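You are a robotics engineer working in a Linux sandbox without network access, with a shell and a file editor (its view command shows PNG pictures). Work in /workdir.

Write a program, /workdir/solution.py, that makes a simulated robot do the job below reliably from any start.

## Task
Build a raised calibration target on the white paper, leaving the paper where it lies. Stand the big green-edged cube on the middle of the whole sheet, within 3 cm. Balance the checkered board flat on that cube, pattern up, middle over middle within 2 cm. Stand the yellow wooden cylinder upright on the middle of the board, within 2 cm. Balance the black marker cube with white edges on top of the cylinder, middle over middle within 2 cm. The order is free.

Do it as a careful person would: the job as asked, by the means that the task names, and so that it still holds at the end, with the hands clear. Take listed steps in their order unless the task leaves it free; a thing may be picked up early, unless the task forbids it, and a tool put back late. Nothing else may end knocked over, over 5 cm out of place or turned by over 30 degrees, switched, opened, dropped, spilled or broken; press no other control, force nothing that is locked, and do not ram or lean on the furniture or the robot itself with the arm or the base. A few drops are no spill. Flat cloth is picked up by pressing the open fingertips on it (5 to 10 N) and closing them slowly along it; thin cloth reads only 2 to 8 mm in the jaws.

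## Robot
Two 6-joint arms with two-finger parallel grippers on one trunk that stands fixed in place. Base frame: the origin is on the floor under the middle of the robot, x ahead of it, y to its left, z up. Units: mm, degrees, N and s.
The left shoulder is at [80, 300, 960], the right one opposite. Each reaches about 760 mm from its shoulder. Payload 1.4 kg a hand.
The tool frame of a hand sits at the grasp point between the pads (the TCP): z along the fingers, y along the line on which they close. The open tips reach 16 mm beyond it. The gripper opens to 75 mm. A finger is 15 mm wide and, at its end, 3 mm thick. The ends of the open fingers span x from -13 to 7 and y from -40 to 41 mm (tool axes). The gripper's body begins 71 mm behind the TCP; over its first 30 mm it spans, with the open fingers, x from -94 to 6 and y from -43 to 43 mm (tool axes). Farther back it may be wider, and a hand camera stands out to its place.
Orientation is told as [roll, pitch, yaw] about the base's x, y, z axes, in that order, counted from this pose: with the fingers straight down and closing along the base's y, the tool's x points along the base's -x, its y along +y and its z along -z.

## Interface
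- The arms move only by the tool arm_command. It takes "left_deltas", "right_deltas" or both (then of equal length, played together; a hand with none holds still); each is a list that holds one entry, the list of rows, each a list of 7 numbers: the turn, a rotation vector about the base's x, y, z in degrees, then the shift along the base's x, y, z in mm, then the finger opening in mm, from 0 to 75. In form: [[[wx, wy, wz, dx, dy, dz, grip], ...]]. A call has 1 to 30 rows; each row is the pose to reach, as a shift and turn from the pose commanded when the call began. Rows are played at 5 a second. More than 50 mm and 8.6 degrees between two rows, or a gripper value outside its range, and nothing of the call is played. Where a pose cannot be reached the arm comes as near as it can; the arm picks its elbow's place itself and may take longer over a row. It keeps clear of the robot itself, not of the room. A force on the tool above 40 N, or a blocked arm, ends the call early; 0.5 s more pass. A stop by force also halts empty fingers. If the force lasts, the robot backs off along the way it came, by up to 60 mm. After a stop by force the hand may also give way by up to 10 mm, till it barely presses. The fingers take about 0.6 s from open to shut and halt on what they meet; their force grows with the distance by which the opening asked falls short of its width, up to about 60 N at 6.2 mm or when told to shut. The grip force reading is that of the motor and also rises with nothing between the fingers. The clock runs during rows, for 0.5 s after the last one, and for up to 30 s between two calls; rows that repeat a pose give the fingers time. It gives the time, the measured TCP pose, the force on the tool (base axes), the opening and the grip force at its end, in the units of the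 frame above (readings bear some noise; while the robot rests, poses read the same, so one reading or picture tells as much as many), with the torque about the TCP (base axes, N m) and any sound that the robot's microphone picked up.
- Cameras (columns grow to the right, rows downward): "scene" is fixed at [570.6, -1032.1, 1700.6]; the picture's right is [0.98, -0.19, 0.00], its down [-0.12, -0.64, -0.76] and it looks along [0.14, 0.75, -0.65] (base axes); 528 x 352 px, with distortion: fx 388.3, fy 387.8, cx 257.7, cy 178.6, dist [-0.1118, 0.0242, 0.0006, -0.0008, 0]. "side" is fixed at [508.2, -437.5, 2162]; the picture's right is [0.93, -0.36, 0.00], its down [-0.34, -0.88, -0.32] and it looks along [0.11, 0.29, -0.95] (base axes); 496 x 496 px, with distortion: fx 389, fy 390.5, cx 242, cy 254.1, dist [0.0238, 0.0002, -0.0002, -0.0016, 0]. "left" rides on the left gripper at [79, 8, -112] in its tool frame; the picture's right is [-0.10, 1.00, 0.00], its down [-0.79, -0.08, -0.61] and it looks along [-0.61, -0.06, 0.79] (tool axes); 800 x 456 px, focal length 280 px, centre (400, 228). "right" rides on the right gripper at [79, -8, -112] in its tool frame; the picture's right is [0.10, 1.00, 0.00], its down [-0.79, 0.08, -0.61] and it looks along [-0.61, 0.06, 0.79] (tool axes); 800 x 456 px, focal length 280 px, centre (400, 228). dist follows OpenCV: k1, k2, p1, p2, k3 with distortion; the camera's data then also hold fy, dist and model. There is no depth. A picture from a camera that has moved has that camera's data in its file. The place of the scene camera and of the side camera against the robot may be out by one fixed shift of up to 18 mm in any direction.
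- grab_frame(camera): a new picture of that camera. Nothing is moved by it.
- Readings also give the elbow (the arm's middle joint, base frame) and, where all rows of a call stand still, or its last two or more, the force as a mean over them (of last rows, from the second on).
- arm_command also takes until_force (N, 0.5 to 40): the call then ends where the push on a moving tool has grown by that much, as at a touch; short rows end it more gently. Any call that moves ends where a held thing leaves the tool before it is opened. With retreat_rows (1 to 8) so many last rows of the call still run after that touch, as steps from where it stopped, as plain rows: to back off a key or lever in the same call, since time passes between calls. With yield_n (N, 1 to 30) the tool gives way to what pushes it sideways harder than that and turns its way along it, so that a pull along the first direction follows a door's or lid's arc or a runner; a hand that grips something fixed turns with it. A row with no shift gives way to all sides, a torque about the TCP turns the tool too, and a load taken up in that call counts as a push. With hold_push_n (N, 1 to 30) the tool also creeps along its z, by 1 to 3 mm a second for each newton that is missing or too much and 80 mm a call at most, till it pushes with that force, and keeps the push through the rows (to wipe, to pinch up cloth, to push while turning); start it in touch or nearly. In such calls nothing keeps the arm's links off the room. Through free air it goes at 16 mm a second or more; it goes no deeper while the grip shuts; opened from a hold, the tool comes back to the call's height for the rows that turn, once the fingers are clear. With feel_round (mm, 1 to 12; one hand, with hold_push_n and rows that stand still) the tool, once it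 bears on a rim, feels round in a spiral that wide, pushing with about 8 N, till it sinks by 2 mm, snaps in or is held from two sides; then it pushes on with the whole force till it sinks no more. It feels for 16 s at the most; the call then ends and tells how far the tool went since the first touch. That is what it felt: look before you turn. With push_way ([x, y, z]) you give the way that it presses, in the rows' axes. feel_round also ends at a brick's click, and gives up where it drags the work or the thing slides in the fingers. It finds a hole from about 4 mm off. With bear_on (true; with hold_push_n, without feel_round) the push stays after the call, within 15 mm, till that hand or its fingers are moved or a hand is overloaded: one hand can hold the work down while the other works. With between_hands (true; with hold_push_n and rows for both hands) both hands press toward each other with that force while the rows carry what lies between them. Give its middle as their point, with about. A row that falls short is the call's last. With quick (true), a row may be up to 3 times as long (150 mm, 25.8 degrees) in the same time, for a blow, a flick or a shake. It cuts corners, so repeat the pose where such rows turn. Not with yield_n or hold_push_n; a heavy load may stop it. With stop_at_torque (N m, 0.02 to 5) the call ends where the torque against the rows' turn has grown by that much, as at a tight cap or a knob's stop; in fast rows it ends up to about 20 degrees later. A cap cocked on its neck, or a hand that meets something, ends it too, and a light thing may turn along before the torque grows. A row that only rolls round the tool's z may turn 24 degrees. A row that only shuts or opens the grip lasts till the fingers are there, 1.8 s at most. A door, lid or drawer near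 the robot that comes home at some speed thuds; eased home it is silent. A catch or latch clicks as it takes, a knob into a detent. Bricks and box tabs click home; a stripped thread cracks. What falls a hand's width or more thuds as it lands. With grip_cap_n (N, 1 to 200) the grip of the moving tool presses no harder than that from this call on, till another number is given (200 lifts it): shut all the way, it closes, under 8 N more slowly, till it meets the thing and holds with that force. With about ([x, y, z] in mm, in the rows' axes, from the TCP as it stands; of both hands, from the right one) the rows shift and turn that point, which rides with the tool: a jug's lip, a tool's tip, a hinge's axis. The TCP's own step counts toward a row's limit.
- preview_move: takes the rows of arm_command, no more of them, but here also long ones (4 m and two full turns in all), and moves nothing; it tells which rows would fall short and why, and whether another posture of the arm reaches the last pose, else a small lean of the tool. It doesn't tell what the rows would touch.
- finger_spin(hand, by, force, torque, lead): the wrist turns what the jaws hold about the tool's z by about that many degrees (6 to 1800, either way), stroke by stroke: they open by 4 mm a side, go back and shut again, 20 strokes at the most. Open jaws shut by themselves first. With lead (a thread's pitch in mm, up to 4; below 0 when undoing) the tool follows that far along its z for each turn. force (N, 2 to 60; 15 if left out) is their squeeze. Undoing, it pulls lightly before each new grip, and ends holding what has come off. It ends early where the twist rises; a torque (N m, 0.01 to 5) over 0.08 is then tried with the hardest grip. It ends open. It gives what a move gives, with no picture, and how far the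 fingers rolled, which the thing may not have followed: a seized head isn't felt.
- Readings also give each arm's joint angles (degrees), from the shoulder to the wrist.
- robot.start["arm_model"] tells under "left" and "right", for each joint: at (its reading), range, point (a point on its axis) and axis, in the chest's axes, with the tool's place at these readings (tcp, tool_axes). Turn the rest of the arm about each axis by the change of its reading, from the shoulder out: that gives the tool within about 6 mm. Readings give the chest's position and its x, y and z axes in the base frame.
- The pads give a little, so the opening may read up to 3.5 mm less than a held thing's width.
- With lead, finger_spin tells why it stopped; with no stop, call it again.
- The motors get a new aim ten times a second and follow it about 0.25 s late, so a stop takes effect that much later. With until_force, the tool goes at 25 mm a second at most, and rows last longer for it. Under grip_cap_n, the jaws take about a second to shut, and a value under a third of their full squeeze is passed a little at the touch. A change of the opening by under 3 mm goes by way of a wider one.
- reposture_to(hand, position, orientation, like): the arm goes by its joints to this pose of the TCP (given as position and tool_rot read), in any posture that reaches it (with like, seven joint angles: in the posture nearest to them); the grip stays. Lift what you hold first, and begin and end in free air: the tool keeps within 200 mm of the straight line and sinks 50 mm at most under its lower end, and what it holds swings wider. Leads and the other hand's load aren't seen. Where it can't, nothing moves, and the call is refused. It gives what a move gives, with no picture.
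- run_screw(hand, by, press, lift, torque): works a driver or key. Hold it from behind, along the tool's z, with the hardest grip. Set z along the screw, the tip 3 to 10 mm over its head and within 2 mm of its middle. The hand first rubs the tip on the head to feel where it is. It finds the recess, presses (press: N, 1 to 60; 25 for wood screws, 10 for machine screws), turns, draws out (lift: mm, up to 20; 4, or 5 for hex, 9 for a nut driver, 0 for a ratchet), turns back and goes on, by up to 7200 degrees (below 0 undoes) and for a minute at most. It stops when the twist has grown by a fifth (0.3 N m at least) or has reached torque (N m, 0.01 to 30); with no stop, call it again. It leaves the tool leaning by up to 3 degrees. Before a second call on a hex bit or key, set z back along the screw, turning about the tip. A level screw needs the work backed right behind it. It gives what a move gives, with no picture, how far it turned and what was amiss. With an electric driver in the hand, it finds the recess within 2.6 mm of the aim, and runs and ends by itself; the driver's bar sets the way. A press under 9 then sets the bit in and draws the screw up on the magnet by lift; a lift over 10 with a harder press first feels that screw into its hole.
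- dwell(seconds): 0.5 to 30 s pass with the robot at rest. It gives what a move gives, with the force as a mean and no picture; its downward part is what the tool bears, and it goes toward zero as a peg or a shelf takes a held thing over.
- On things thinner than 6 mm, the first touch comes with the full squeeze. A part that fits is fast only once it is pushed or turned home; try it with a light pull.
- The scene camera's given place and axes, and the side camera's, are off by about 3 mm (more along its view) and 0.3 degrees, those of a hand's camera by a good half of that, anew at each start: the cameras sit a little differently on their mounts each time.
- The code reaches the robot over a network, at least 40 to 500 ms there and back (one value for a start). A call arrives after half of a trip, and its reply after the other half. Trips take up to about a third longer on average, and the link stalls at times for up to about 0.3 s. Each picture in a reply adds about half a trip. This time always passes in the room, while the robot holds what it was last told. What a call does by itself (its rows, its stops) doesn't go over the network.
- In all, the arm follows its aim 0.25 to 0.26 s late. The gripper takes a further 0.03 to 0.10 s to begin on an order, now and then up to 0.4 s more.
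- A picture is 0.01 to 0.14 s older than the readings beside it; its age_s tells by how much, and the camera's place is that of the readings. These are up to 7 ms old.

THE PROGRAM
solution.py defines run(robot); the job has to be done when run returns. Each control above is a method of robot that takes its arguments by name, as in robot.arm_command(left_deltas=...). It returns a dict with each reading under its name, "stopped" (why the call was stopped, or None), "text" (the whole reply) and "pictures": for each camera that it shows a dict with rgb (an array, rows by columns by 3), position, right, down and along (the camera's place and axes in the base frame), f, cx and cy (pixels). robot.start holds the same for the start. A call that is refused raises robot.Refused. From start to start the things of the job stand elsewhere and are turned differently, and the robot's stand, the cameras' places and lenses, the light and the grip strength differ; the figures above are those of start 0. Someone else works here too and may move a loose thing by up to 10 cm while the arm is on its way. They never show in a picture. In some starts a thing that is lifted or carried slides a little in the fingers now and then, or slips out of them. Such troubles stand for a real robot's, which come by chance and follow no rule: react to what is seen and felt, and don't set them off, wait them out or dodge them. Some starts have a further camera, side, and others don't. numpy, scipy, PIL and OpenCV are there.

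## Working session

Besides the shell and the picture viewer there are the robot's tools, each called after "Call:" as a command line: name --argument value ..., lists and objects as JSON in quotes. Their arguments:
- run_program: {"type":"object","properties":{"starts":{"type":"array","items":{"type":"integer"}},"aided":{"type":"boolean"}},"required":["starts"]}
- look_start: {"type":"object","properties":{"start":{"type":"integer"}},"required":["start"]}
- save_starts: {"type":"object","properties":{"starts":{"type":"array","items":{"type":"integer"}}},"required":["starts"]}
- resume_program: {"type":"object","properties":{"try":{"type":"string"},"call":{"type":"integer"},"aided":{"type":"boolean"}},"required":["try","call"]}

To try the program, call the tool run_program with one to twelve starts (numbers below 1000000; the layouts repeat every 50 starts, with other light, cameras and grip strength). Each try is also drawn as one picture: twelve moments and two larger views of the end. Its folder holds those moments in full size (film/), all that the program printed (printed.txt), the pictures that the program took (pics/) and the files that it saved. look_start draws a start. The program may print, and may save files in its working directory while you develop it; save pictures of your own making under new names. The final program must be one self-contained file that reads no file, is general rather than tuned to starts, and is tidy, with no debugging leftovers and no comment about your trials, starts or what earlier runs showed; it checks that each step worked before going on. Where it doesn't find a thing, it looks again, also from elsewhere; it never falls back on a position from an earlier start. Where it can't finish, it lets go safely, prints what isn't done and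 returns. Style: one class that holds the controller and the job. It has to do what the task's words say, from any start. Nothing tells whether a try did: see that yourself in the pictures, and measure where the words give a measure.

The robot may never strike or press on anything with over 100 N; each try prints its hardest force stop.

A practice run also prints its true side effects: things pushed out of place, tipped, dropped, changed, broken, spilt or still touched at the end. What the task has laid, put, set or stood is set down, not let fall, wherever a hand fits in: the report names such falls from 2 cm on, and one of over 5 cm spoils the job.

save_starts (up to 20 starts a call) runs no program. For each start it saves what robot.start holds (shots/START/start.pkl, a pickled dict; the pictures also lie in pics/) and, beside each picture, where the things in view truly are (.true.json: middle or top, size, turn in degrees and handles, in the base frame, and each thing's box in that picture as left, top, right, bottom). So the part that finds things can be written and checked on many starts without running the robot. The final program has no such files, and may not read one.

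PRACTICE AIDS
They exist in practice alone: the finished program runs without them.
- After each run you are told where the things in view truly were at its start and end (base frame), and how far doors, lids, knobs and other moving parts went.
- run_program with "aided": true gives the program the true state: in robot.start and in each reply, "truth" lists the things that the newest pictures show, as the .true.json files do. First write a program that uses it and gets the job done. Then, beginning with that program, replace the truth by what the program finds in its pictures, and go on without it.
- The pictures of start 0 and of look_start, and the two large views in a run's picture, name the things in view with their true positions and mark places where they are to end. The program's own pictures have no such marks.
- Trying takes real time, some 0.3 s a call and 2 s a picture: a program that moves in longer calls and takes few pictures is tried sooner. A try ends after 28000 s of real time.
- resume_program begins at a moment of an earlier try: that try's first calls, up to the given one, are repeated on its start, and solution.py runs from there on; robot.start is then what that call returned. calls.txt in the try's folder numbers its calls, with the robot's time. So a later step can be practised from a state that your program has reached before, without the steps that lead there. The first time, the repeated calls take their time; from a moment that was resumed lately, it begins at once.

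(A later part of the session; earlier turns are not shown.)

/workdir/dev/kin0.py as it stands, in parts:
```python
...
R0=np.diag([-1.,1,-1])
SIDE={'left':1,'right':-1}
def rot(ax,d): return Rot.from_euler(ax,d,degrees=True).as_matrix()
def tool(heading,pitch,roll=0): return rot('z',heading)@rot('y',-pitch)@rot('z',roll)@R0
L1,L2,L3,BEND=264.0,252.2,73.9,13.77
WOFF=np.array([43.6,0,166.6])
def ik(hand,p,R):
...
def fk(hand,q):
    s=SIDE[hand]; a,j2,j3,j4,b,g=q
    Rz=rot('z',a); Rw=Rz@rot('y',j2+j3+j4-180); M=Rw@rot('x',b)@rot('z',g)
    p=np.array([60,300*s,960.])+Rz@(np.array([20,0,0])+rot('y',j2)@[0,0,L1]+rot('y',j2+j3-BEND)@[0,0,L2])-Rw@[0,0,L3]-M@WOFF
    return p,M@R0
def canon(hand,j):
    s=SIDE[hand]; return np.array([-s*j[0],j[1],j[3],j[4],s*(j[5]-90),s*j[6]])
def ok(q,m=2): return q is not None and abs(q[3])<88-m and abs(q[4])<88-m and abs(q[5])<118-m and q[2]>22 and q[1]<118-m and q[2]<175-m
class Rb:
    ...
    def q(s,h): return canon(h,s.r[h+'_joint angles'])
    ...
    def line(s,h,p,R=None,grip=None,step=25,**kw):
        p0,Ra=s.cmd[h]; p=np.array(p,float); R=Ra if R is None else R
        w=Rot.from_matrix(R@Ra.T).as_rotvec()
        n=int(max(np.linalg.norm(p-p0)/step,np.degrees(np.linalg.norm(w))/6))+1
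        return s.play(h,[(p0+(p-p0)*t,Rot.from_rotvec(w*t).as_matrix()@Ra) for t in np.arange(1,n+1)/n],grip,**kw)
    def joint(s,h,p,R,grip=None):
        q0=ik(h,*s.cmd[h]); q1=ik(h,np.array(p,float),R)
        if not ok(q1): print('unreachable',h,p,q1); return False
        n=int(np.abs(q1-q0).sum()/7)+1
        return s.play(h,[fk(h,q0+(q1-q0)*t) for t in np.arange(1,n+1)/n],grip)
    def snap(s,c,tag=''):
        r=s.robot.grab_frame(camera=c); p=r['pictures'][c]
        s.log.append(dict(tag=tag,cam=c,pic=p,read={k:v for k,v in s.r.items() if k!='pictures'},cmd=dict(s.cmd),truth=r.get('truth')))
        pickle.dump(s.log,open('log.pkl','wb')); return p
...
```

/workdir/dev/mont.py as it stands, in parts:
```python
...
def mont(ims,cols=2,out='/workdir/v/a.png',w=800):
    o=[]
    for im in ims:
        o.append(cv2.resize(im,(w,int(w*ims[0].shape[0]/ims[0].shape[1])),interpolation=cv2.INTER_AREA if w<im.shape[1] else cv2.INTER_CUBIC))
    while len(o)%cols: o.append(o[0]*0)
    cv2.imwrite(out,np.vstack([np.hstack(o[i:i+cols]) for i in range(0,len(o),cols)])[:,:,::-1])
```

View /workdir/v/a.png

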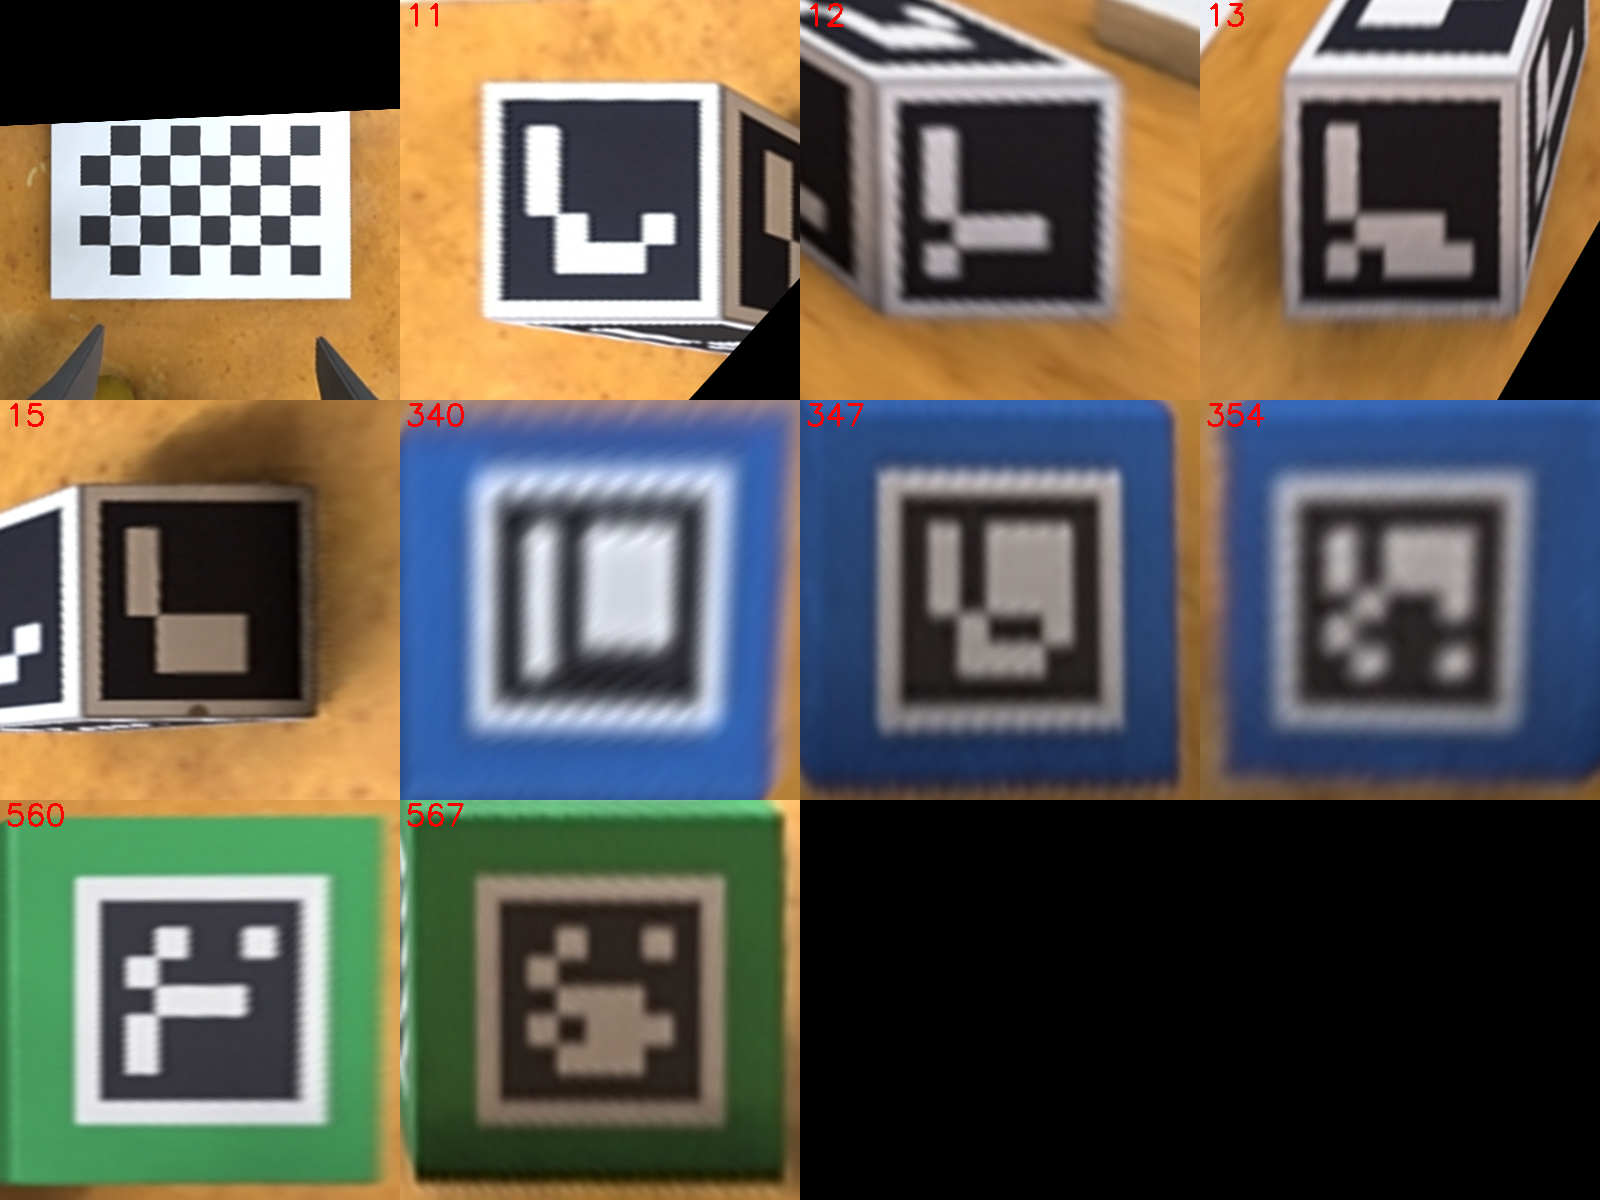

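```bash
cd /workdir/dev; cat > e2.py <<'E'
CAM={'left':np.array([79,8,-112.]),'right':np.array([79,-8,-112.])}
def run(robot):
    b=Rb(robot); rng=np.random.default_rng(1)
    T={t['name']+str(t.get('size',[0])[0]):t for t in robot.start['truth']}
    objs=[np.array(T[k]['centre']) for k in ['calibration board150.0','marker cube50.0','test cube60.0']]
    for h,s in SIDE.items():
        b.line(h,[b.cmd[h][0][0],b.cmd[h][0][1],960]); b.joint(h,[300,450*s,1080],tool(30*s,30))
    for h,s in SIDE.items():
        k=0
        while k<16:
            o=objs[rng.choice([0,0,1] if h=='right' else [0,1,2])]
            p=o+[rng.uniform(-130,130),rng.uniform(-150,150),0]; p[2]=rng.uniform(1010,1100)
            hd=np.degrees(np.arctan2(p[1]-300*s,p[0]-60))+rng.uniform(-35,35)
            R=tool(hd,rng.uniform(5,60),rng.uniform(-15,15)) if k%4 else tool(hd,rng.uniform(75,90),rng.choice([-90,90]))
            if not ok(ik(h,p,R),5): continue
            c=p+R@CAM[h]; v=R.T@(o-c); z=v@[-.61,0,.79]; u=v[1]/z*280; w=v@[-.79,0,-.61]/z*280
            if z<0 or abs(u)>260 or not -150<w<-60: continue
            k+=1
            if b.joint(h,p,R): b.snap(h)
        b.joint(h,[300,450*s,1080],tool(30*s,30))
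E
cat kin0.py e2.py > ../solution.py
```

```text
(no output)
```

Call:
run_program --starts '[1,3,14]' --aided true

```text
start 1: the program ran to its end; ended at 280 s after 86 calls; force stops 0; side effects: none; picture: runs/005_start1/film.png
truly, at the start (base frame, mm): test cube middle [600.0, 204.0, 890.0], turned 48.0 degrees; workbench top top [764.0, -80.0, 860.0], turned -90.0 degrees; calibration board middle [481.0, -282.0, 869.0], turned -90.0 degrees; wooden cylinder middle [666.0, -239.0, 895.0], turned 23.0 degrees; marker cube middle [413.0, 80.0, 885.0], turned -168.0 degrees; test cube middle [664.0, -400.0, 880.0], turned -90.0 degrees; paper sheet middle [630.0, -30.0, 860.0], its own corners [[527.0, 113.0, 860.0], [517.0, -166.0, 861.0], [733.0, -173.0, 860.0], [743.0, 106.0, 861.0]], 100% lying open
truly, at the end (base frame, mm): test cube middle [600.0, 204.0, 890.0], turned 48.0 degrees; workbench top top [764.0, -80.0, 860.0], turned -90.0 degrees; calibration board middle [481.0, -282.0, 869.0], turned -90.0 degrees; wooden cylinder middle [666.0, -239.0, 895.0], turned 23.0 degrees; marker cube middle [413.0, 80.0, 885.0], turned -168.0 degrees; test cube middle [664.0, -400.0, 880.0], turned -90.0 degrees

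start 3: the program ran to its end; ended at 259 s after 88 calls; force stops 0; side effects: none; picture: runs/005_start3/film.png
truly, at the start (base frame, mm): test cube middle [530.0, 232.0, 890.0], turned -151.0 degrees; workbench top top [764.0, -30.0, 860.0], turned -90.0 degrees; calibration board middle [494.0, -307.0, 869.0], turned -90.0 degrees; wooden cylinder middle [593.0, -169.0, 895.0], turned 71.0 degrees; marker cube middle [446.0, -8.0, 885.0], turned -11.0 degrees; test cube middle [658.0, -350.0, 880.0], turned -90.0 degrees; paper sheet middle [630.0, 20.0, 860.0], its own corners [[527.0, 163.0, 860.0], [517.0, -116.0, 861.0], [733.0, -123.0, 860.0], [743.0, 156.0, 861.0]], 100% lying open
truly, at the end (base frame, mm): test cube middle [530.0, 232.0, 890.0], turned -151.0 degrees; workbench top top [764.0, -30.0, 860.0], turned -90.0 degrees; calibration board middle [494.0, -307.0, 869.0], turned -90.0 degrees; wooden cylinder middle [593.0, -169.0, 895.0], turned 71.0 degrees; marker cube middle [446.0, -8.0, 885.0], turned -11.0 degrees; test cube middle [658.0, -350.0, 880.0], turned -90.0 degrees

start 14: the program ran to its end; ended at 268 s after 87 calls; force stops 0; side effects: none; picture: runs/005_start14/film.png
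truly, at the start (base frame, mm): test cube middle [521.0, 372.0, 890.0], turned 11.0 degrees; workbench top top [764.0, -30.0, 860.0], turned -90.0 degrees; calibration board middle [543.0, -305.0, 869.0], turned -90.0 degrees; wooden cylinder middle [619.0, -175.0, 895.0], turned 162.0 degrees; marker cube middle [408.0, -23.0, 885.0], turned -84.0 degrees; test cube middle [676.0, -350.0, 880.0], turned -90.0 degrees; paper sheet middle [630.0, 20.0, 860.0], its own corners [[527.0, 163.0, 860.0], [517.0, -116.0, 861.0], [733.0, -123.0, 860.0], [743.0, 156.0, 861.0]], 100% lying open
truly, at the end (base frame, mm): test cube middle [521.0, 372.0, 890.0], turned 11.0 degrees; workbench top top [764.0, -30.0, 860.0], turned -90.0 degrees; calibration board middle [543.0, -305.0, 869.0], turned -90.0 degrees; wooden cylinder middle [619.0, -175.0, 895.0], turned 162.0 degrees; marker cube middle [408.0, -23.0, 885.0], turned -84.0 degrees; test cube middle [676.0, -350.0, 880.0], turned -90.0 degrees
```

```bash
cd /workdir/dev; cat > vis0.py <<'E'
from kin0 import *
from scipy.optimize import least_squares
FACES=[np.eye(3),rot('x',90),rot('x',-90),rot('y',90),rot('y',-90),rot('x',180)]
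def sq(half,half2,step,sign):
    P=[];D=[]
    for (a,b,ax) in ((half,half2,0),(half2,half,1)):
        n=max(2,int(2*b/step))
        for t in (np.arange(n)+.5)/n*2-1:
            for s in (-1,1):
                p=[0,0,0];d=[0,0,0];p[ax]=s*a;p[1-ax]=t*(b-1.5);d[ax]=s*sign;P.append(p);D.append(d)
    return np.array(P,float),np.array(D,float)
def cube(size,rings):
    P=[];D=[];N=[];C=[]
    for F in FACES:
        for half,sign in rings:
            p,d=sq(half,half,4,sign); p[:,2]=size/2
            P.append(p@F.T);D.append(d@F.T);N.append(np.tile(F[:,2],(len(p),1)));C.append(np.zeros(len(p),int))
    return [np.concatenate(x) for x in (P,D,N,C)]
def board():
    P=[];D=[]
    for i in range(8):
        for j in range(5):
            if (i+j)%2==PAR:
                p,d=sq(7.5,7.5,7,1); P.append(p*[1,1,0]+[-52.5+15*i,-30+15*j+6,9]);D.append(d)
    C=[np.zeros(sum(map(len,P)),int)]
    P=np.concatenate(P);D=np.concatenate(D)
    return P,D,np.tile([0,0,1.],(len(P),1)),np.concatenate(C)
PAR=0
def paper():
    p,d=sq(139.7,108,15,-1); return p,d,np.tile([0,0,1.],(len(p),1)),np.ones(len(p),int)
MODEL={'green':cube(60,[(16,1),(20,-1)]),'marker':cube(50,[(21,1)]),'board':board(),'paper':paper()}
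def truth(T):
    o={}
    for t in T:
        n={'calibration board':'board','marker cube':'marker','wooden cylinder':'cyl','paper sheet':'paper','test cube':'green'}.get(t['name'])
        if n=='green' and t['size'][0]<50: n='blue' if t['size'][0]>35 else None
        if n=='paper':
            c=np.array(t['own_corners']); d=c[1]-c[0]+c[2]-c[3]; o[n]=(np.r_[t['centre'][:2],860.3],rot('z',np.degrees(np.arctan2(d[1],d[0]))))
        elif n: o[n]=(np.array(t['centre']),rot('z',t['yaw']))
    return o
def campose(pic):
    R=np.array([pic['right'],pic['down'],pic['along']]).T; u,_,v=np.linalg.svd(R); return np.array(pic['position']),u@v
def proj(X,c,R,f=279.7):
    v=(X-c)@R; return v[:,:2]/np.maximum(v[:,2:],1)*f+[399.5,227.5],v[:,2]
def samp(im,uv): return cv2.remap(im,uv[...,0].astype('f4'),uv[...,1].astype('f4'),cv2.INTER_LINEAR,borderMode=cv2.BORDER_REPLICATE)
def refine(pic,objs,c,R,ranges=(4,3,2,2)):
    rgb=pic['rgb'].astype('f4'); ch=[cv2.GaussianBlur(x,(0,0),.6) for x in (rgb.mean(2),rgb[...,2])]
    P,D,N,C=[np.concatenate(x) for x in zip(*[(m[0]@Ro.T+p,m[1]@Ro.T,m[2]@Ro.T,m[3]) for n,(p,Ro) in objs.items() if n in MODEL for m in [MODEL[n]]])]
    for rg in ranges:
        uv,z=proj(P,c,R); ray=c-P; ray/=np.linalg.norm(ray,axis=1)[:,None]
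        m=(z>20)&((ray*N).sum(1)>.25)&(uv[:,0]>4)&(uv[:,0]<795)&(uv[:,1]>4)&(uv[:,1]<451)
        p=P[m];u=uv[m]; t=proj(p+np.cross(D[m],N[m]),c,R)[0]-u; n=t[:,::-1]*[1,-1]; n/=np.linalg.norm(n,axis=1)[:,None]
        n*=np.sign((n*(proj(p+D[m],c,R)[0]-u)).sum(1))[:,None]
        s=np.arange(-rg-1,rg+1.01,.5); g=u[:,None]+n[:,None]*s[None,:,None]
        pr=np.where(C[m][:,None]==0,samp(ch[0],g),samp(ch[1],g)); d=pr[:,2:]-pr[:,:-2]
        k=d[:,1:-1].argmax(1)+1; i=np.arange(len(k)); a,b,e=d[i,k-1],d[i,k],d[i,k+1]
        good=(b>8)&(b>=a)&(b>=e); off=s[k+1]+.25*(a-e)/np.minimum(a-2*b+e,-1e-3)
        tg=(u+n*off[:,None])[good];p=p[good];n=n[good]
        if len(p)<20: return None
        def res(x): return ((proj(p,c+x[3:],Rot.from_rotvec(x[:3]/200).as_matrix()@R)[0]-tg)*n).sum(1)
        r=least_squares(res,np.zeros(6),loss='cauchy',f_scale=.5); c=c+r.x[3:];R=Rot.from_rotvec(r.x[:3]/200).as_matrix()@R
    inl=np.abs(r.fun)<1; cov=np.linalg.inv(r.jac.T@r.jac+1e-6*np.eye(6))*.1
    return c,R,inl.sum(),m.sum(),r.fun[inl].std(),np.sqrt(np.diag(cov))
par=cv2.aruco.DetectorParameters(); par.cornerRefinementMethod=cv2.aruco.CORNER_REFINE_SUBPIX
det=cv2.aruco.ArucoDetector(cv2.aruco.getPredefinedDictionary(cv2.aruco.DICT_ARUCO_ORIGINAL),par)
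def init(pic,objs):
    c,R=campose(pic); im=cv2.resize(pic['rgb'],None,fx=2,fy=2,interpolation=cv2.INTER_CUBIC)
    co,ids,_=det.detectMarkers(im); X=[];U=[]; pairs=[]
    for x,i in zip(co,[] if ids is None else ids.ravel()):
        n='marker' if i<20 else 'green' if 550<i<600 else None
        if not n: continue
        h,s=(21,25) if n=='marker' else (16,30); x=(x[0]-.5)/2; best=None
        for F in FACES:
            Q=(np.array([[-h,h,s],[h,h,s],[h,-h,s],[-h,-h,s]])@F.T)@objs[n][1].T+objs[n][0]
            if (c-Q.mean(0))@(objs[n][1]@F[:,2])<0: continue
            u=proj(Q,c,R)[0]
            for k in range(4):
                e=np.roll(u,k,0)-x; sc=np.abs(e-e.mean(0)).sum()
                if best is None or sc<best[0]: best=(sc,np.roll(Q,k,0))
        if best: X.append(best[1]);U.append(x)
    f,cb=cv2.findChessboardCornersSB(cv2.cvtColor(im,cv2.COLOR_RGB2GRAY),(7,4))
    if f:
        cb=(cb.reshape(4,7,2)-.5)/2; Q=np.array([[-45+15*i,-22.5+15*j+6,9] for j in range(4) for i in range(7)])@objs['board'][1].T+objs['board'][0]
        u=proj(Q,c,R)[0]; X.append(Q);U.append(min([cb[::a,::b].reshape(-1,2) for a in(1,-1) for b in (1,-1)],key=lambda v:np.abs(v-u).sum()))
    if not X: return None
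    X=np.concatenate(X);U=np.concatenate(U)
    r=least_squares(lambda x:np.r_[(proj(X,c+x[3:],Rot.from_rotvec(x[:3]/200).as_matrix()@R)[0]-U).ravel(),x*.03],np.zeros(6),loss='soft_l1')
    return c+r.x[3:],Rot.from_rotvec(r.x[:3]/200).as_matrix()@R
E
cat > a2.py <<'E'
import vis0,sys,glob
from vis0 import *
out=[]
for run in ['004_start0','005_start1','005_start3','005_start14']:
    L=pickle.load(open(f'../runs/{run}/log.pkl','rb')); st=run.split('start')[1]
    objs=truth(sum([json['things'] for f in glob.glob(f'../shots/{st}/pics/*.true.json') for json in [__import__('json').load(open(f))]],[]))
    for l in L:
        h=l['cam']
        if h not in SIDE: continue
        i=init(l['pic'],objs)
        if i is None: continue
        best=None
        for PAR in (0,1):
            vis0.PAR=PAR; MODEL['board']=board(); r=refine(l['pic'],objs,*i)
            if r and (best is None or r[2]>best[2]): best=r+(PAR,)
        if not best: continue
        c,R=best[:2]; c0,Rc0=campose(l['pic']); dR=R@Rc0.T; p=np.array(l['read'][h+'_position']); Rt=rot('xyz',l['read'][h+'_tool_rot'])@R0
        dp=c+dR@(p-c0)-p; q=canon(h,l['read'][h+'_joint angles']); w=Rot.from_matrix(dR).as_rotvec(degrees=True)
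        if best[2]>.5*best[3] and best[5].max()<.8:
            out.append((run,h,q,p,Rt,dp,w,l['read'][h+'_ft_force'],l['read'][h+'_ft_torque']))
            if st in('1','3'): print(st,h[0],q.round().astype(int),'dp',dp.round(1),'w',w.round(1),'wt',(Rt.T@w).round(1),best[2],best[3],round(best[4],2),best[6])
pickle.dump(out,open('err.pkl','wb'))
E
python3 a2.py
```

```text
1 l [-28 -49 163 -22   0  90] dp [  7.    0.5 -15.5] w [ 4.9 -0.   0.1] wt [-2.3 -0.2  4.4] 235 337 0.2 0
1 l [-44  15  71  74  11  14] dp [ 2.1  7.8 -2.1] w [ 3.4  0.9 -3.9] wt [-0.9  2.   4.8] 401 520 0.19 0
1 l [-58  16  84  46  23  43] dp [ 2.9  9.6 -7.2] w [ 4.9 -0.2 -3.3] wt [-1.8  1.2  5.6] 492 500 0.23 0
1 l [-11  24  63  70  -9 -34] dp [ 0.1  0.4 -2.2] w [ 2.   1.3 -4. ] wt [1.3 2.  4. ] 313 448 0.21 0
1 l [-44 -64 160   0  17 -88] dp [ 5.7 -0.1 -7.5] w [ 5.4 -0.3 -0.6] wt [ 2.1 -0.1  5. ] 369 371 0.22 0
1 l [-21 -46 137  33   0  -8] dp [ 1.5  4.6 -7.4] w [ 4.1  0.7 -2.7] wt [0.5 2.1 4.4] 315 318 0.2 0
1 l [-17   6  80  67 -18 -41] dp [ 0.6  1.7 -3.1] w [ 2.3  0.5 -3.8] wt [1.5 1.9 3.7] 402 408 0.21 0
1 l [-25 -37 126  43   1   6] dp [ 0.9  5.7 -7. ] w [ 3.8  0.6 -2.9] wt [-0.2  2.1  4.4] 553 558 0.23 0
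1 l [-34 -23 121  43   2  -8] dp [ 1.3  6.2 -4.6] w [ 3.8  0.4 -3.7] wt [0.4 2.2 4.8] 411 560 0.18 0
1 l [  6   4  99  37 -10 -17] dp [-0.4 -1.3 -4.8] w [ 2.2  1.9 -3.4] wt [1.  2.2 3.8] 267 280 0.25 0
1 l [-11  24  69  57  22  21] dp [-1.4  2.4 -3.1] w [ 2.6  3.3 -3.7] wt [-0.5  1.9  5.2] 245 246 0.16 0
1 l [-42  44  68 -10 -30  84] dp [  6.9   0.7 -16.9] w [ 3.4 -2.  -0.4] wt [-2.7 -0.   2.9] 174 183 0.13 0
1 l [-27  -1  90  68   6   8] dp [-0.3  4.2 -2.1] w [ 2.7  1.4 -4.1] wt [-0.3  2.   4.7] 452 560 0.21 0
1 l [-10  15  80  55  -8 -20] dp [-0.6  0.8 -3.7] w [ 2.4  1.4 -3.7] wt [0.9 2.2 4. ] 440 448 0.23 0
1 l [-26  25  73  42   9  15] dp [-0.1  5.1 -5.9] w [ 3.9  1.5 -3.3] wt [-0.6  2.3  4.7] 315 317 0.23 0
1 r [ 48 -18 127  17   0   1] dp [-4.5 -2.5  0.2] w [-0.8 -1.   1.8] wt [-0.7 -0.1 -2.1] 236 236 0.21 0
1 r [  6  16  62  81  -3 -23] dp [-2.2  2.2  2.8] w [ 0.7 -0.4  2. ] wt [-1.4  0.  -1.6] 307 307 0.21 0
1 r [ 7 15 75 75  8 27] dp [-1.2 -0.6  2.1] w [ 0.6 -0.6  1.5] wt [-0.6 -0.9 -1.4] 324 488 0.21 0
1 r [ 51  -2 150 -52 -22 -92] dp [-5.6  0.2 -1.2] w [-2.  -1.5  1.2] wt [-0.3  0.9 -2.5] 321 376 0.25 0
1 r [ 53  14  75  61 -14  -9] dp [-3.4 -0.2 -1.4] w [-0.3  0.2  1.8] wt [-0.9  0.1 -1.6] 296 323 0.23 0
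1 r [-18  12  82  73   6  12] dp [-1.  -0.   2.3] w [ 0.8 -1.   1.8] wt [-1.3 -0.9 -1.5] 284 292 0.2 0
1 r [  4 -13 100  59  -9  -4] dp [-2.9  1.4  2.5] w [ 0.2 -0.2  1.8] wt [-1.2 -0.3 -1.4] 358 368 0.24 0
1 r [ 36 -11 143 -28  14 -86] dp [-6.1 -2.4  0.3] w [-1.1 -1.7  1.3] wt [-0.3  0.8 -2.3] 240 292 0.24 0
1 r [ 4  0 98 60  5 21] dp [-2.3  1.5  2.1] w [ 0.6 -0.7  2. ] wt [-0.9 -1.  -1.7] 356 487 0.17 0
1 r [ -5  -7 103  56   3  -8] dp [-2.6  1.7  2.6] w [ 0.4 -0.7  2.1] wt [-1.4 -0.4 -1.7] 324 334 0.22 0
1 r [-19   0  98  52  22  42] dp [-2.5 -0.4  3.2] w [-0.  -1.4  1.8] wt [-0.5 -1.4 -1.7] 424 444 0.18 0
1 r [ 38 -35 151 -18 -46  84] dp [-2.5  1.1  2.5] w [-1.9 -0.3  1.3] wt [ 0.5 -1.1 -1.9] 304 484 0.21 0
1 r [39 12 68 76 14 23] dp [-1.5 -2.5  2.6] w [ 0.5 -0.4  1.9] wt [-0.8 -0.5 -1.7] 245 305 0.23 0
1 r [ 0  8 84 69  4 23] dp [-1.9  1.2  2.1] w [ 0.7 -0.7  1.9] wt [-0.9 -1.1 -1.6] 423 488 0.18 0
1 r [18  3 92 65 -6 -2] dp [-2.5  0.7  1. ] w [ 0.7 -0.2  1.7] wt [-1.1 -0.5 -1.4] 432 488 0.19 0
3 l [-48  32  97 -35  -4  89] dp [ 12.7   1.2 -17.1] w [2.8 2.1 1.1] wt [-3.5 -1.1 -0.1] 164 183 0.19 0
3 l [ 1 24 71 61 -2 -4] dp [-0.3 -2.7 -5.5] w [0.7 2.9 0.1] wt [-0.6  3.   0.1] 226 235 0.19 0
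3 l [-19  14  77  65  13  15] dp [ 1.2  3.9 -4.8] w [1.8 2.4 0.3] wt [-1.6  2.4  0.8] 323 328 0.17 0
3 l [  2  29  59  73  -8 -21] dp [-0.8 -2.2 -3.6] w [0.9 2.9 0.2] wt [ 0.1  3.  -0.2] 432 449 0.22 0
3 l [-30   0 143 -42 -35 -95] dp [  9.5   2.4 -16.1] w [1.6 2.8 1. ] wt [ 2.6  0.8 -2. ] 254 255 0.22 0
3 l [-54  29  52  74  14  20] dp [ 5.7  8.7 -5.7] w [3.3 0.7 0.3] wt [-2.3  2.3  1. ] 288 356 0.2 0
3 l [-11   0  96  47   2   7] dp [ 0.9  1.1 -8.1] w [1.4 2.7 0.4] wt [-1.2  2.8  0.3] 404 405 0.17 0
3 l [  0  20  67  67  -6 -22] dp [-0.9 -1.6 -4.8] w [0.8 2.8 0.3] wt [ 0.2  2.9 -0.2] 474 488 0.23 0
3 l [ 19   4 119 -13 -48  75] dp [ 10.   -3.2 -10.9] w [-1.1  3.2  0.7] wt [-2.3 -0.1 -2.6] 206 206 0.13 0
3 l [-43 -16 119  30  32  13] dp [ 4.9  7.1 -8.1] w [2.5 1.4 0.6] wt [-1.5  1.9  1.7] 482 486 0.23 0
3 l [-34 -28 130  23   0  -8] dp [  3.4   5.6 -11.7] w [2.2 2.  0.6] wt [-0.5  3.   0.2] 346 354 0.22 0
3 l [-28  22  59  71 -17 -40] dp [ 0.4  4.5 -5.7] w [2.4 2.1 0.4] wt [ 0.9  3.  -0.7] 284 284 0.19 0
3 l [-35  -4 144 -43  45 -85] dp [  7.8   2.2 -10.8] w [1.7 2.2 0.6] wt [1.8 0.8 2. ] 287 345 0.18 0
3 l [-49  13  74  64  16  29] dp [ 5.1  8.4 -6.1] w [3.1 1.  0.5] wt [-2.5  1.8  1. ] 444 448 0.2 0
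3 l [-45  13  80  67 -15 -41] dp [ 2.2  8.3 -5. ] w [3.2 1.1 0.1] wt [ 0.9  3.3 -0.3] 160 309 0.2 0
3 l [-25  26  62  76   2   4] dp [ 0.5  2.8 -2.9] w [ 2.2  2.1 -0. ] wt [-1.3  2.7  0.5] 473 488 0.2 0
3 r [-14 -19 153 -31  41  99] dp [ 10.6  -0.1 -15.2] w [ 1.9  3.8 -1.1] wt [-2.4  0.5  3.6] 383 448 0.24 0
3 r [ 1  3 77 77  0 11] dp [-1.9 -0.1 -4.5] w [-0.1  3.1 -1.6] wt [0.1 3.2 1.4] 497 520 0.23 0
3 r [ 0  3 95 57 12 16] dp [-1.   1.1 -5.5] w [-0.2  3.5 -1.4] wt [-0.1  3.2  1.9] 438 488 0.24 0
3 r [-6  3 87 67 -8 -7] dp [-1.3  2.5 -4.1] w [ 0.4  3.2 -1.3] wt [0.8 3.3 0.8] 194 199 0.26 0
3 r [ 10 -21 138 -11  45 -79] dp [ 12.2   0.  -11.2] w [-0.4  4.3 -0.9] wt [ 2.8 -0.2  3.5] 418 475 0.27 0
3 r [24  6 75 75 16 23] dp [ -3.  -14.  -13.5] w [ 0.9  2.3 -1.7] wt [-1.3  0.6  2.6] 195 377 0.47 0
3 r [-4 10 80 70  4 23] dp [-2.1  2.6 -3.5] w [ 0.   3.1 -1.3] wt [-0.6  3.   1.4] 475 520 0.24 0
3 r [13  5 90 66 -5 -2] dp [-0.1 -3.3 -4.9] w [-0.8  3.1 -1.5] wt [0.7 3.3 1.1] 513 542 0.24 0
3 r [ -2 -12 106  51  10  14] dp [-0.1  1.7 -7.5] w [ 0.3  3.5 -1.4] wt [-0.1  3.3  1.8] 452 489 0.24 0
3 r [ 18  -5 114  18  19  28] dp [  3.3  -5.2 -10.9] w [-0.9  3.9 -1.5] wt [-0.7  3.4  2.5] 271 288 0.25 0
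3 r [-4 -2 96 54  4  2] dp [-0.5  2.1 -6.7] w [ 0.3  3.3 -1.2] wt [0.4 3.3 1.4] 327 335 0.22 0
3 r [ -2 -11 102  56  -6   2] dp [-0.8  0.5 -7. ] w [ 0.2  3.  -1.6] wt [0.6 3.2 1.1] 293 301 0.21 0
3 r [ 25   8  93  46 -19 -27] dp [ 1.6 -3.5 -8.7] w [-1.2  3.  -1. ] wt [ 1.9  2.8 -0.1] 302 304 0.23 0
```

```bash
cd /workdir/dev; cat > a3.py <<'E'
from kin0 import *
np.set_printoptions(linewidth=200,suppress=True)
D=pickle.load(open('err.pkl','rb'))
def jac(h,q):
    p,R=fk(h,q); J=[]
    for i in range(6):
        d=np.zeros(6);d[i]=1e-3; p2,R2=fk(h,q+d); J.append(np.r_[(p2-p),Rot.from_matrix(R2@R.T).as_rotvec(degrees=True)]/1e-3)
    return np.array(J).T,p,R
def tau(h,q):
    def U(q):
        p,R=fk(h,q); e=L1*np.cos(np.radians(q[1])); w=e+L2*np.cos(np.radians(q[1]+q[2]-BEND)); W=(p+R@R0@WOFF)[2]; g=(p+R@[-40,0,-100])[2]
        return 1.47*e/2+.98*(e+w)/2+.47*w+.4*W+.75*g
    return np.array([-(U(q+1e-3*np.eye(6)[i])-U(q))/np.radians(1e-3) for i in range(6)])*9.81e-3
def design(h,q,parts):
    J,p,R=jac(h,q); t=tau(h,q); A=[]
    if 'o' in parts: A.append(J)
    if 't' in parts: A.append(np.block([[R,0*R],[0*R,R]]))
    if 'g' in parts: A.append((J*t)[:,1:])
    if 'b' in parts: A.append((J*np.tanh(t/.1))[:,1:])
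    return np.hstack(A)
W=np.array([1,1,1,4,4,4.])
for parts in ['o','t','ot','og','otg','otgb']:
  print(parts)
  for key in sorted({d[:2] for d in D}):
    S=[d for d in D if d[:2]==key and d[5][1]>-13.5]
    if len(S)<8: continue
    A=np.vstack([design(key[1],d[2],parts)*W[:,None] for d in S]); y=np.concatenate([np.r_[d[5],d[6]]*W for d in S])
    x=np.linalg.solve(A.T@A+.1*np.eye(A.shape[1]),A.T@y); r=(y-A@x).reshape(-1,6)/W
    print(' ',key,len(S),r.std(0).round(2), x.round(1) if parts in('og','otg','otgb') else '')
E
python3 a3.py
```

```text
o
  ('005_start1', 'left') 15 [1.19 2.26 2.95 0.25 0.22 0.16] 
  ('005_start1', 'right') 15 [1.09 1.22 1.36 0.3  0.11 0.12] 
  ('005_start14', 'left') 15 [1.79 3.69 2.29 0.42 0.34 0.17] 
  ('005_start14', 'right') 16 [0.75 2.68 1.83 0.2  0.08 0.15] 
  ('005_start3', 'left') 16 [1.16 4.2  2.98 0.27 0.23 0.13] 
  ('005_start3', 'right') 12 [1.13 2.67 2.2  0.16 0.17 0.18] 
t
  ('005_start1', 'left') 15 [3.14 3.16 4.61 0.91 0.72 0.84] 
  ('005_start1', 'right') 15 [1.18 0.84 1.39 0.46 0.45 0.51] 
  ('005_start14', 'left') 15 [3.   4.75 6.64 1.51 0.69 0.79] 
  ('005_start14', 'right') 16 [1.36 2.8  4.45 0.77 0.53 0.75] 
  ('005_start3', 'left') 16 [3.54 4.31 6.33 0.97 1.16 1.11] 
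  ('005_start3', 'right') 12 [3.55 3.18 5.06 0.84 0.89 1.1 ] 
ot
  ('005_start1', 'left') 15 [1.15 2.27 1.79 0.24 0.16 0.12] 
  ('005_start1', 'right') 15 [0.37 0.66 1.08 0.24 0.16 0.12] 
  ('005_start14', 'left') 15 [1.55 3.2  1.85 0.44 0.29 0.24] 
  ('005_start14', 'right') 16 [0.52 2.55 1.85 0.21 0.06 0.18] 
  ('005_start3', 'left') 16 [0.8  4.05 2.73 0.28 0.24 0.13] 
  ('005_start3', 'right') 12 [1.23 2.48 2.03 0.15 0.14 0.21] 
og
  ('005_start1', 'left') 15 [1.37 2.3  1.5  0.33 0.29 0.2 ] [ 0.1  1.7 -7.8  2.6 -0.  -4.4 -0.   1.1 -0.9 -2.1  0. ]
  ('005_start1', 'right') 15 [0.69 1.03 0.85 0.25 0.19 0.12] [-0.2 -1.7  0.1 -0.6  1.3  1.9  0.1  0.1  0.9  1.8  2.4]
  ('005_start14', 'left') 15 [1.78 3.66 1.5  0.41 0.26 0.17] [ 0.9  1.  -0.6  1.1 -1.2  3.2 -0.  -0.   1.5 -0.5  0.7]
  ('005_start14', 'right') 16 [0.7  2.82 0.89 0.21 0.17 0.15] [-0.5  1.3 -1.9  1.9  0.5 -2.  -0.1  0.2 -0.  -0.1 -1.1]
  ('005_start3', 'left') 16 [1.14 4.13 1.35 0.42 0.32 0.19] [ 0.1  2.9 -3.2  2.3  1.  -0.2 -0.1  0.2  0.6 -2.9  1.2]
  ('005_start3', 'right') 12 [1.04 2.71 0.97 0.13 0.25 0.16] [ 0.1  3.8 -4.6  3.2 -0.6 -1.3 -0.2  0.4 -0.5  0.9  2.1]
otg
  ('005_start1', 'left') 15 [0.82 2.23 1.06 0.26 0.19 0.14] [ 0.1  0.4 -5.9  2.6  0.2 -2.7 -3.4  1.2  3.7  0.2 -0.1  1.8  0.   0.9 -0.3  0.3  0.4]
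  ('005_start1', 'right') 15 [0.33 0.7  0.81 0.22 0.16 0.12] [-0.4 -0.7  0.3 -0.7  1.4  1.   1.8  0.1 -3.3  0.1 -0.1 -1.1  0.1 -0.   0.5  0.5  2.2]
  ('005_start14', 'left') 15 [1.31 3.2  1.6  0.4  0.25 0.19] [ 1.   1.5 -0.7  0.6 -1.1  2.5  1.7 -2.5 -2.6  0.1  0.3 -0.6 -0.  -0.1  1.7 -4.4  0.1]
  ('005_start14', 'right') 16 [0.35 2.46 0.99 0.22 0.21 0.19] [-0.5  1.4 -2.2  1.5  0.6 -1.2  1.9  0.5  0.2  0.   0.3  0.8 -0.1  0.2  0.4 -1.3 -0.9]
  ('005_start3', 'left') 16 [0.66 3.91 1.41 0.39 0.32 0.2 ] [ 0.2  1.7 -3.9  2.2  1.1  0.3 -1.9 -1.   3.1  0.1  0.1  0.5 -0.   0.4  0.9 -1.8  1.6]
  ('005_start3', 'right') 12 [1.02 2.43 0.94 0.1  0.21 0.15] [-0.3  3.  -5.5  3.5 -0.2 -0.9 -2.1  1.   3.   0.3  0.   0.1 -0.2  0.6 -0.3  2.4  2.3]
otgb
  ('005_start1', 'left') 15 [0.84 2.17 1.07 0.25 0.2  0.14] [ 0.1  0.4 -3.3  1.4  0.2 -2.6 -3.4  1.1  3.8  0.2 -0.1  1.8  0.   1.  -0.4  3.9  0.   0.1 -3.3  1.3 -0.5  0.2]
  ('005_start1', 'right') 15 [0.33 0.7  0.81 0.24 0.13 0.11] [-0.4 -0.3  0.1 -0.3  1.4  1.   1.8  0.1 -3.2  0.1 -0.1 -1.1  0.1  0.   0.5 -0.2  0.1 -0.3  0.1 -0.3  0.1  0.9]
  ('005_start14', 'left') 15 [1.31 3.18 1.61 0.4  0.26 0.2 ] [ 1.   0.8 -0.3  0.3 -1.1  2.5  1.9 -2.6 -2.7  0.1  0.3 -0.6 -0.  -0.1  1.7  0.5  0.   0.8 -0.3  0.3 -0.7  0. ]
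  ('005_start14', 'right') 16 [0.39 2.41 1.01 0.22 0.21 0.19] [-0.5  0.7 -1.1  1.   0.6 -1.2  1.8  0.5  0.2  0.   0.2  0.8 -0.1  0.2  0.4 -4.2 -0.   0.7 -1.1  0.6  0.5 -0.3]
  ('005_start3', 'left') 16 [0.67 3.91 1.38 0.39 0.33 0.2 ] [ 0.2  0.9 -2.   1.1  1.1  0.3 -1.8 -1.   3.1  0.1  0.1  0.5 -0.   0.5  0.9 -1.4  0.1  0.9 -2.   1.1 -0.1  0.5]
  ('005_start3', 'right') 12 [1.01 2.43 0.89 0.12 0.18 0.14] [-0.3  1.5 -3.1  1.8 -0.2 -0.9 -2.2  1.1  3.1  0.3 -0.   0.1 -0.2  0.7 -0.4  1.2  0.1  1.5 -3.1  1.8  0.2  1.3]
```

```bash
cd /workdir/dev; python3 - <<'E'
import re
s=open('a3.py').read()
s=s.replace("    return np.hstack(A)","""    if 'B' in parts:
        r=p-[60,300*SIDE[h],960]; K=np.cross(np.eye(3),r).T*np.pi/180; A.append(np.block([[np.eye(3),K],[0*K,np.eye(3)]]))
    if 'p' in parts: A.append(np.vstack([np.eye(3),np.zeros((3,3))]))
    if 's' in parts: A.append(J*np.radians(q-[0,0,90,50,0,0]))
    if '1' in parts: A.append((J*np.radians(q))[:,:1])
    if 'l' in parts: A.append(np.vstack([np.array([rot('z',q[0])@rot('y',a)@[0,0,1] for a in (q[1],q[1]+q[2]-BEND)]).T,np.zeros((3,2))]))
    return np.hstack(A)""")
s=s.replace("['o','t','ot','og','otg','otgb']","['op','oB','os','otp','otgp','otgB','otgs','otg1','otglp']").replace("in('og','otg','otgb')","in('op','otgp','otg1')")
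open('a3.py','w').write(s)
E
python3 a3.py
```

```text
op
  ('005_start1', 'left') 15 [0.78 1.16 1.45 0.22 0.17 0.17] [-0.2  0.   0.1  2.2  0.1 -4.3  7.3 -1.3 -0.2]
  ('005_start1', 'right') 15 [0.8  1.29 1.26 0.25 0.11 0.12] [-0.4 -0.5  0.7 -0.6  1.4  2.  -2.4  0.3  1.8]
  ('005_start14', 'left') 15 [1.35 1.71 2.4  0.41 0.22 0.17] [ 0.4  0.1  0.3  2.4 -0.9  3.6  6.9  2.7 -0.8]
  ('005_start14', 'right') 16 [0.7  1.27 0.62 0.21 0.07 0.14] [-0.3 -0.5  0.5  2.   0.4 -2.2  7.1 -0.7 -0.9]
  ('005_start3', 'left') 16 [0.84 0.97 0.96 0.22 0.13 0.13] [-0.4 -0.2  0.7  2.5  1.2  0.1 12.3 -1.6 -0.5]
  ('005_start3', 'right') 12 [0.33 1.07 0.78 0.15 0.16 0.17] [-0.2  0.2 -0.2  3.4 -0.6 -1.1 11.8  2.3 -1.9]
oB
  ('005_start1', 'left') 15 [0.85 1.2  0.99 0.13 0.14 0.21] 
  ('005_start1', 'right') 15 [0.7  1.28 0.67 0.11 0.07 0.13] 
  ('005_start14', 'left') 15 [1.18 1.49 1.03 0.15 0.15 0.22] 
  ('005_start14', 'right') 16 [0.69 1.29 0.45 0.12 0.07 0.14] 
  ('005_start3', 'left') 16 [0.83 0.95 0.82 0.12 0.13 0.14] 
  ('005_start3', 'right') 12 [0.34 1.08 0.62 0.13 0.14 0.2 ] 
os
  ('005_start1', 'left') 15 [1.38 0.89 1.43 0.31 0.36 0.28] 
  ('005_start1', 'right') 15 [0.59 1.09 1.02 0.27 0.17 0.15] 
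  ('005_start14', 'left') 15 [2.21 2.15 1.59 0.45 0.21 0.31] 
  ('005_start14', 'right') 16 [0.81 1.46 0.81 0.19 0.18 0.27] 
  ('005_start3', 'left') 16 [1.21 1.41 1.18 0.37 0.33 0.43] 
  ('005_start3', 'right') 12 [0.82 1.12 0.85 0.12 0.26 0.33] 
otp
  ('005_start1', 'left') 15 [0.51 0.77 0.82 0.2  0.15 0.12] 
  ('005_start1', 'right') 15 [0.42 0.76 0.99 0.23 0.14 0.11] 
  ('005_start14', 'left') 15 [0.66 0.91 1.32 0.47 0.13 0.26] 
  ('005_start14', 'right') 16 [0.42 0.7  0.61 0.2  0.06 0.15] 
  ('005_start3', 'left') 16 [0.55 0.8  0.81 0.22 0.1  0.14] 
  ('005_start3', 'right') 12 [0.38 1.01 0.68 0.13 0.15 0.18] 
otgp
  ('005_start1', 'left') 15 [0.34 0.59 0.69 0.17 0.1  0.12] [-0.2 -0.6 -0.2  2.2  0.2 -2.5 -1.4  1.  -0.7  0.1 -0.2  1.7  0.1  0.1  0.3  0.1  1.   8.4 -1.3 -1.3]
  ('005_start1', 'right') 15 [0.51 0.69 0.78 0.21 0.14 0.11] [-0.5 -0.6 -0.1 -0.6  1.5  1.1  1.4  0.  -3.5  0.1 -0.  -1.1  0.1  0.   0.5  0.3  1.8 -1.   0.6 -1.1]
  ('005_start14', 'left') 15 [0.77 0.79 1.26 0.42 0.16 0.16] [ 0.4 -0.2  0.4  1.4 -0.8  2.4  2.2 -1.8 -2.9  0.1  0.1 -1.1  0.  -0.1  1.1 -1.6  1.5  7.9  2.5 -2.4]
  ('005_start14', 'right') 16 [0.38 0.72 0.63 0.18 0.06 0.14] [-0.2 -0.2 -0.1  1.9  0.4 -1.4  1.7  0.8 -1.1 -0.   0.1  0.8  0.   0.1  0.2 -0.1 -2.6  7.3 -0.9 -1.1]
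  ('005_start3', 'left') 16 [0.42 0.55 0.54 0.2  0.1  0.12] [-0.3 -0.9 -0.5  2.4  1.2  0.5 -0.8 -1.2  0.1  0.  -0.1  0.4  0.1  0.2  0.5 -0.3  0.9 12.7 -1.1 -1.4]
  ('005_start3', 'right') 12 [0.35 1.05 0.68 0.08 0.1  0.14] [-0.3  0.1 -1.2  3.3 -0.3 -0.6 -0.1  0.2  0.3  0.2  0.   0.4  0.   0.1  0.4  1.8  1.2 11.3  2.5 -2.6]
otgB
  ('005_start1', 'left') 15 [0.29 0.65 0.41 0.1  0.07 0.11] 
  ('005_start1', 'right') 15 [0.28 0.71 0.56 0.08 0.08 0.12] 
  ('005_start14', 'left') 15 [0.44 0.73 0.36 0.08 0.1  0.15] 
  ('005_start14', 'right') 16 [0.3  0.68 0.27 0.07 0.05 0.14] 
  ('005_start3', 'left') 16 [0.43 0.59 0.49 0.09 0.08 0.12] 
  ('005_start3', 'right') 12 [0.31 1.07 0.62 0.07 0.09 0.15] 
otgs
  ('005_start1', 'left') 15 [0.94 1.11 1.03 0.24 0.24 0.21] 
  ('005_start1', 'right') 15 [0.32 0.65 0.81 0.23 0.13 0.11] 
  ('005_start14', 'left') 15 [1.51 1.93 1.55 0.41 0.29 0.29] 
  ('005_start14', 'right') 16 [0.49 1.06 0.74 0.18 0.16 0.23] 
  ('005_start3', 'left') 16 [1.13 1.44 1.   0.36 0.3  0.39] 
  ('005_start3', 'right') 12 [0.71 1.1  0.76 0.15 0.18 0.29] 
otg1
  ('005_start1', 'left') 15 [0.86 1.24 1.1  0.27 0.24 0.22] [-0.4  0.7 -6.3  2.7  0.1 -2.8 -2.6  1.6  3.1  0.1 -0.1  1.6 -0.   1.  -0.5  1.5  0.7 -0.8]
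  ('005_start1', 'right') 15 [0.29 0.7  0.82 0.22 0.16 0.12] [-0.4 -0.7  0.4 -0.7  1.4  1.   1.6  0.2 -3.1  0.1 -0.1 -1.1  0.1 -0.   0.5  0.3  2.1  0.1]
  ('005_start14', 'left') 15 [1.57 2.03 1.56 0.43 0.24 0.31] [ 0.6  1.6 -0.2  0.6 -1.1  2.1  2.  -1.2 -2.8  0.   0.3 -1.2 -0.  -0.1  1.7 -2.8  0.1 -0.6]
  ('005_start14', 'right') 16 [0.66 1.23 0.94 0.21 0.21 0.26] [-0.4  1.6 -2.2  2.   0.5 -1.3  0.8  0.9 -0.5 -0.  -0.1  0.6 -0.1  0.2 -0.1  1.2 -1.1 -1. ]
  ('005_start3', 'left') 16 [0.99 1.63 1.27 0.36 0.32 0.41] [-0.4  2.5 -3.6  2.5  1.   0.  -1.5 -0.3  0.8  0.  -0.1  0.2 -0.1  0.3  0.5  1.2  0.6 -1.3]
  ('005_start3', 'right') 12 [0.8  1.18 1.   0.15 0.22 0.3 ] [ 0.   3.4 -4.9  3.1 -0.4 -0.9 -0.4  0.9  1.3  0.1  0.2  0.2 -0.2  0.5 -0.3  2.6  2.5 -1.5]
otglp
  ('005_start1', 'left') 15 [0.32 0.61 0.69 0.17 0.1  0.12] 
  ('005_start1', 'right') 15 [0.38 0.68 0.67 0.21 0.14 0.12] 
  ('005_start14', 'left') 15 [0.75 0.79 1.26 0.42 0.17 0.16] 
  ('005_start14', 'right') 16 [0.37 0.68 0.55 0.17 0.08 0.14] 
  ('005_start3', 'left') 16 [0.34 0.55 0.51 0.2  0.11 0.12] 
  ('005_start3', 'right') 12 [0.28 1.05 0.67 0.08 0.09 0.14] 
```

```bash
cd /workdir/dev; cat > a4.py <<'E'
from vis0 import *; from mont import *
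def pj(pic,X):
    c,R=campose(pic); K=np.array([[pic['f'],0,pic['cx']],[0,pic.get('fy',pic['f']),pic['cy']],[0,0,1]])
    return cv2.projectPoints((np.array(X,float)-c)@R,np.zeros(3),np.zeros(3),K,np.array(pic.get('dist',np.zeros(5))))[0][:,0]
ims=[]
for st,cam in [(7,'side'),(14,'side'),(1,'scene'),(0,'scene')]:
    pic=pickle.load(open(f'../shots/{st}/start.pkl','rb'))['pictures'][cam]
    im=cv2.resize(pic['rgb'],None,fx=2,fy=2,interpolation=cv2.INTER_CUBIC)
    xe={7:464}.get(st,364)
    for z in (893,853):
        c=np.array([[140,380,z],[140,-380,z],[-100,-380,z],[-100,380,z],[140,380,z]])
        cv2.polylines(im,[np.int32(pj(pic,np.concatenate([np.linspace(a,b,10) for a,b in zip(c[:-1],c[1:])]))*2)],False,(255,0,0) if z>880 else (0,255,255),1)
    cv2.polylines(im,[np.int32(pj(pic,np.linspace([xe,-600,860],[xe,600,860],30))*2)],False,(0,0,255),1)
    ims.append(im[:704,:992])
mont(ims,2,w=900)
E
python3 a4.py
```

```text
(no output)
```

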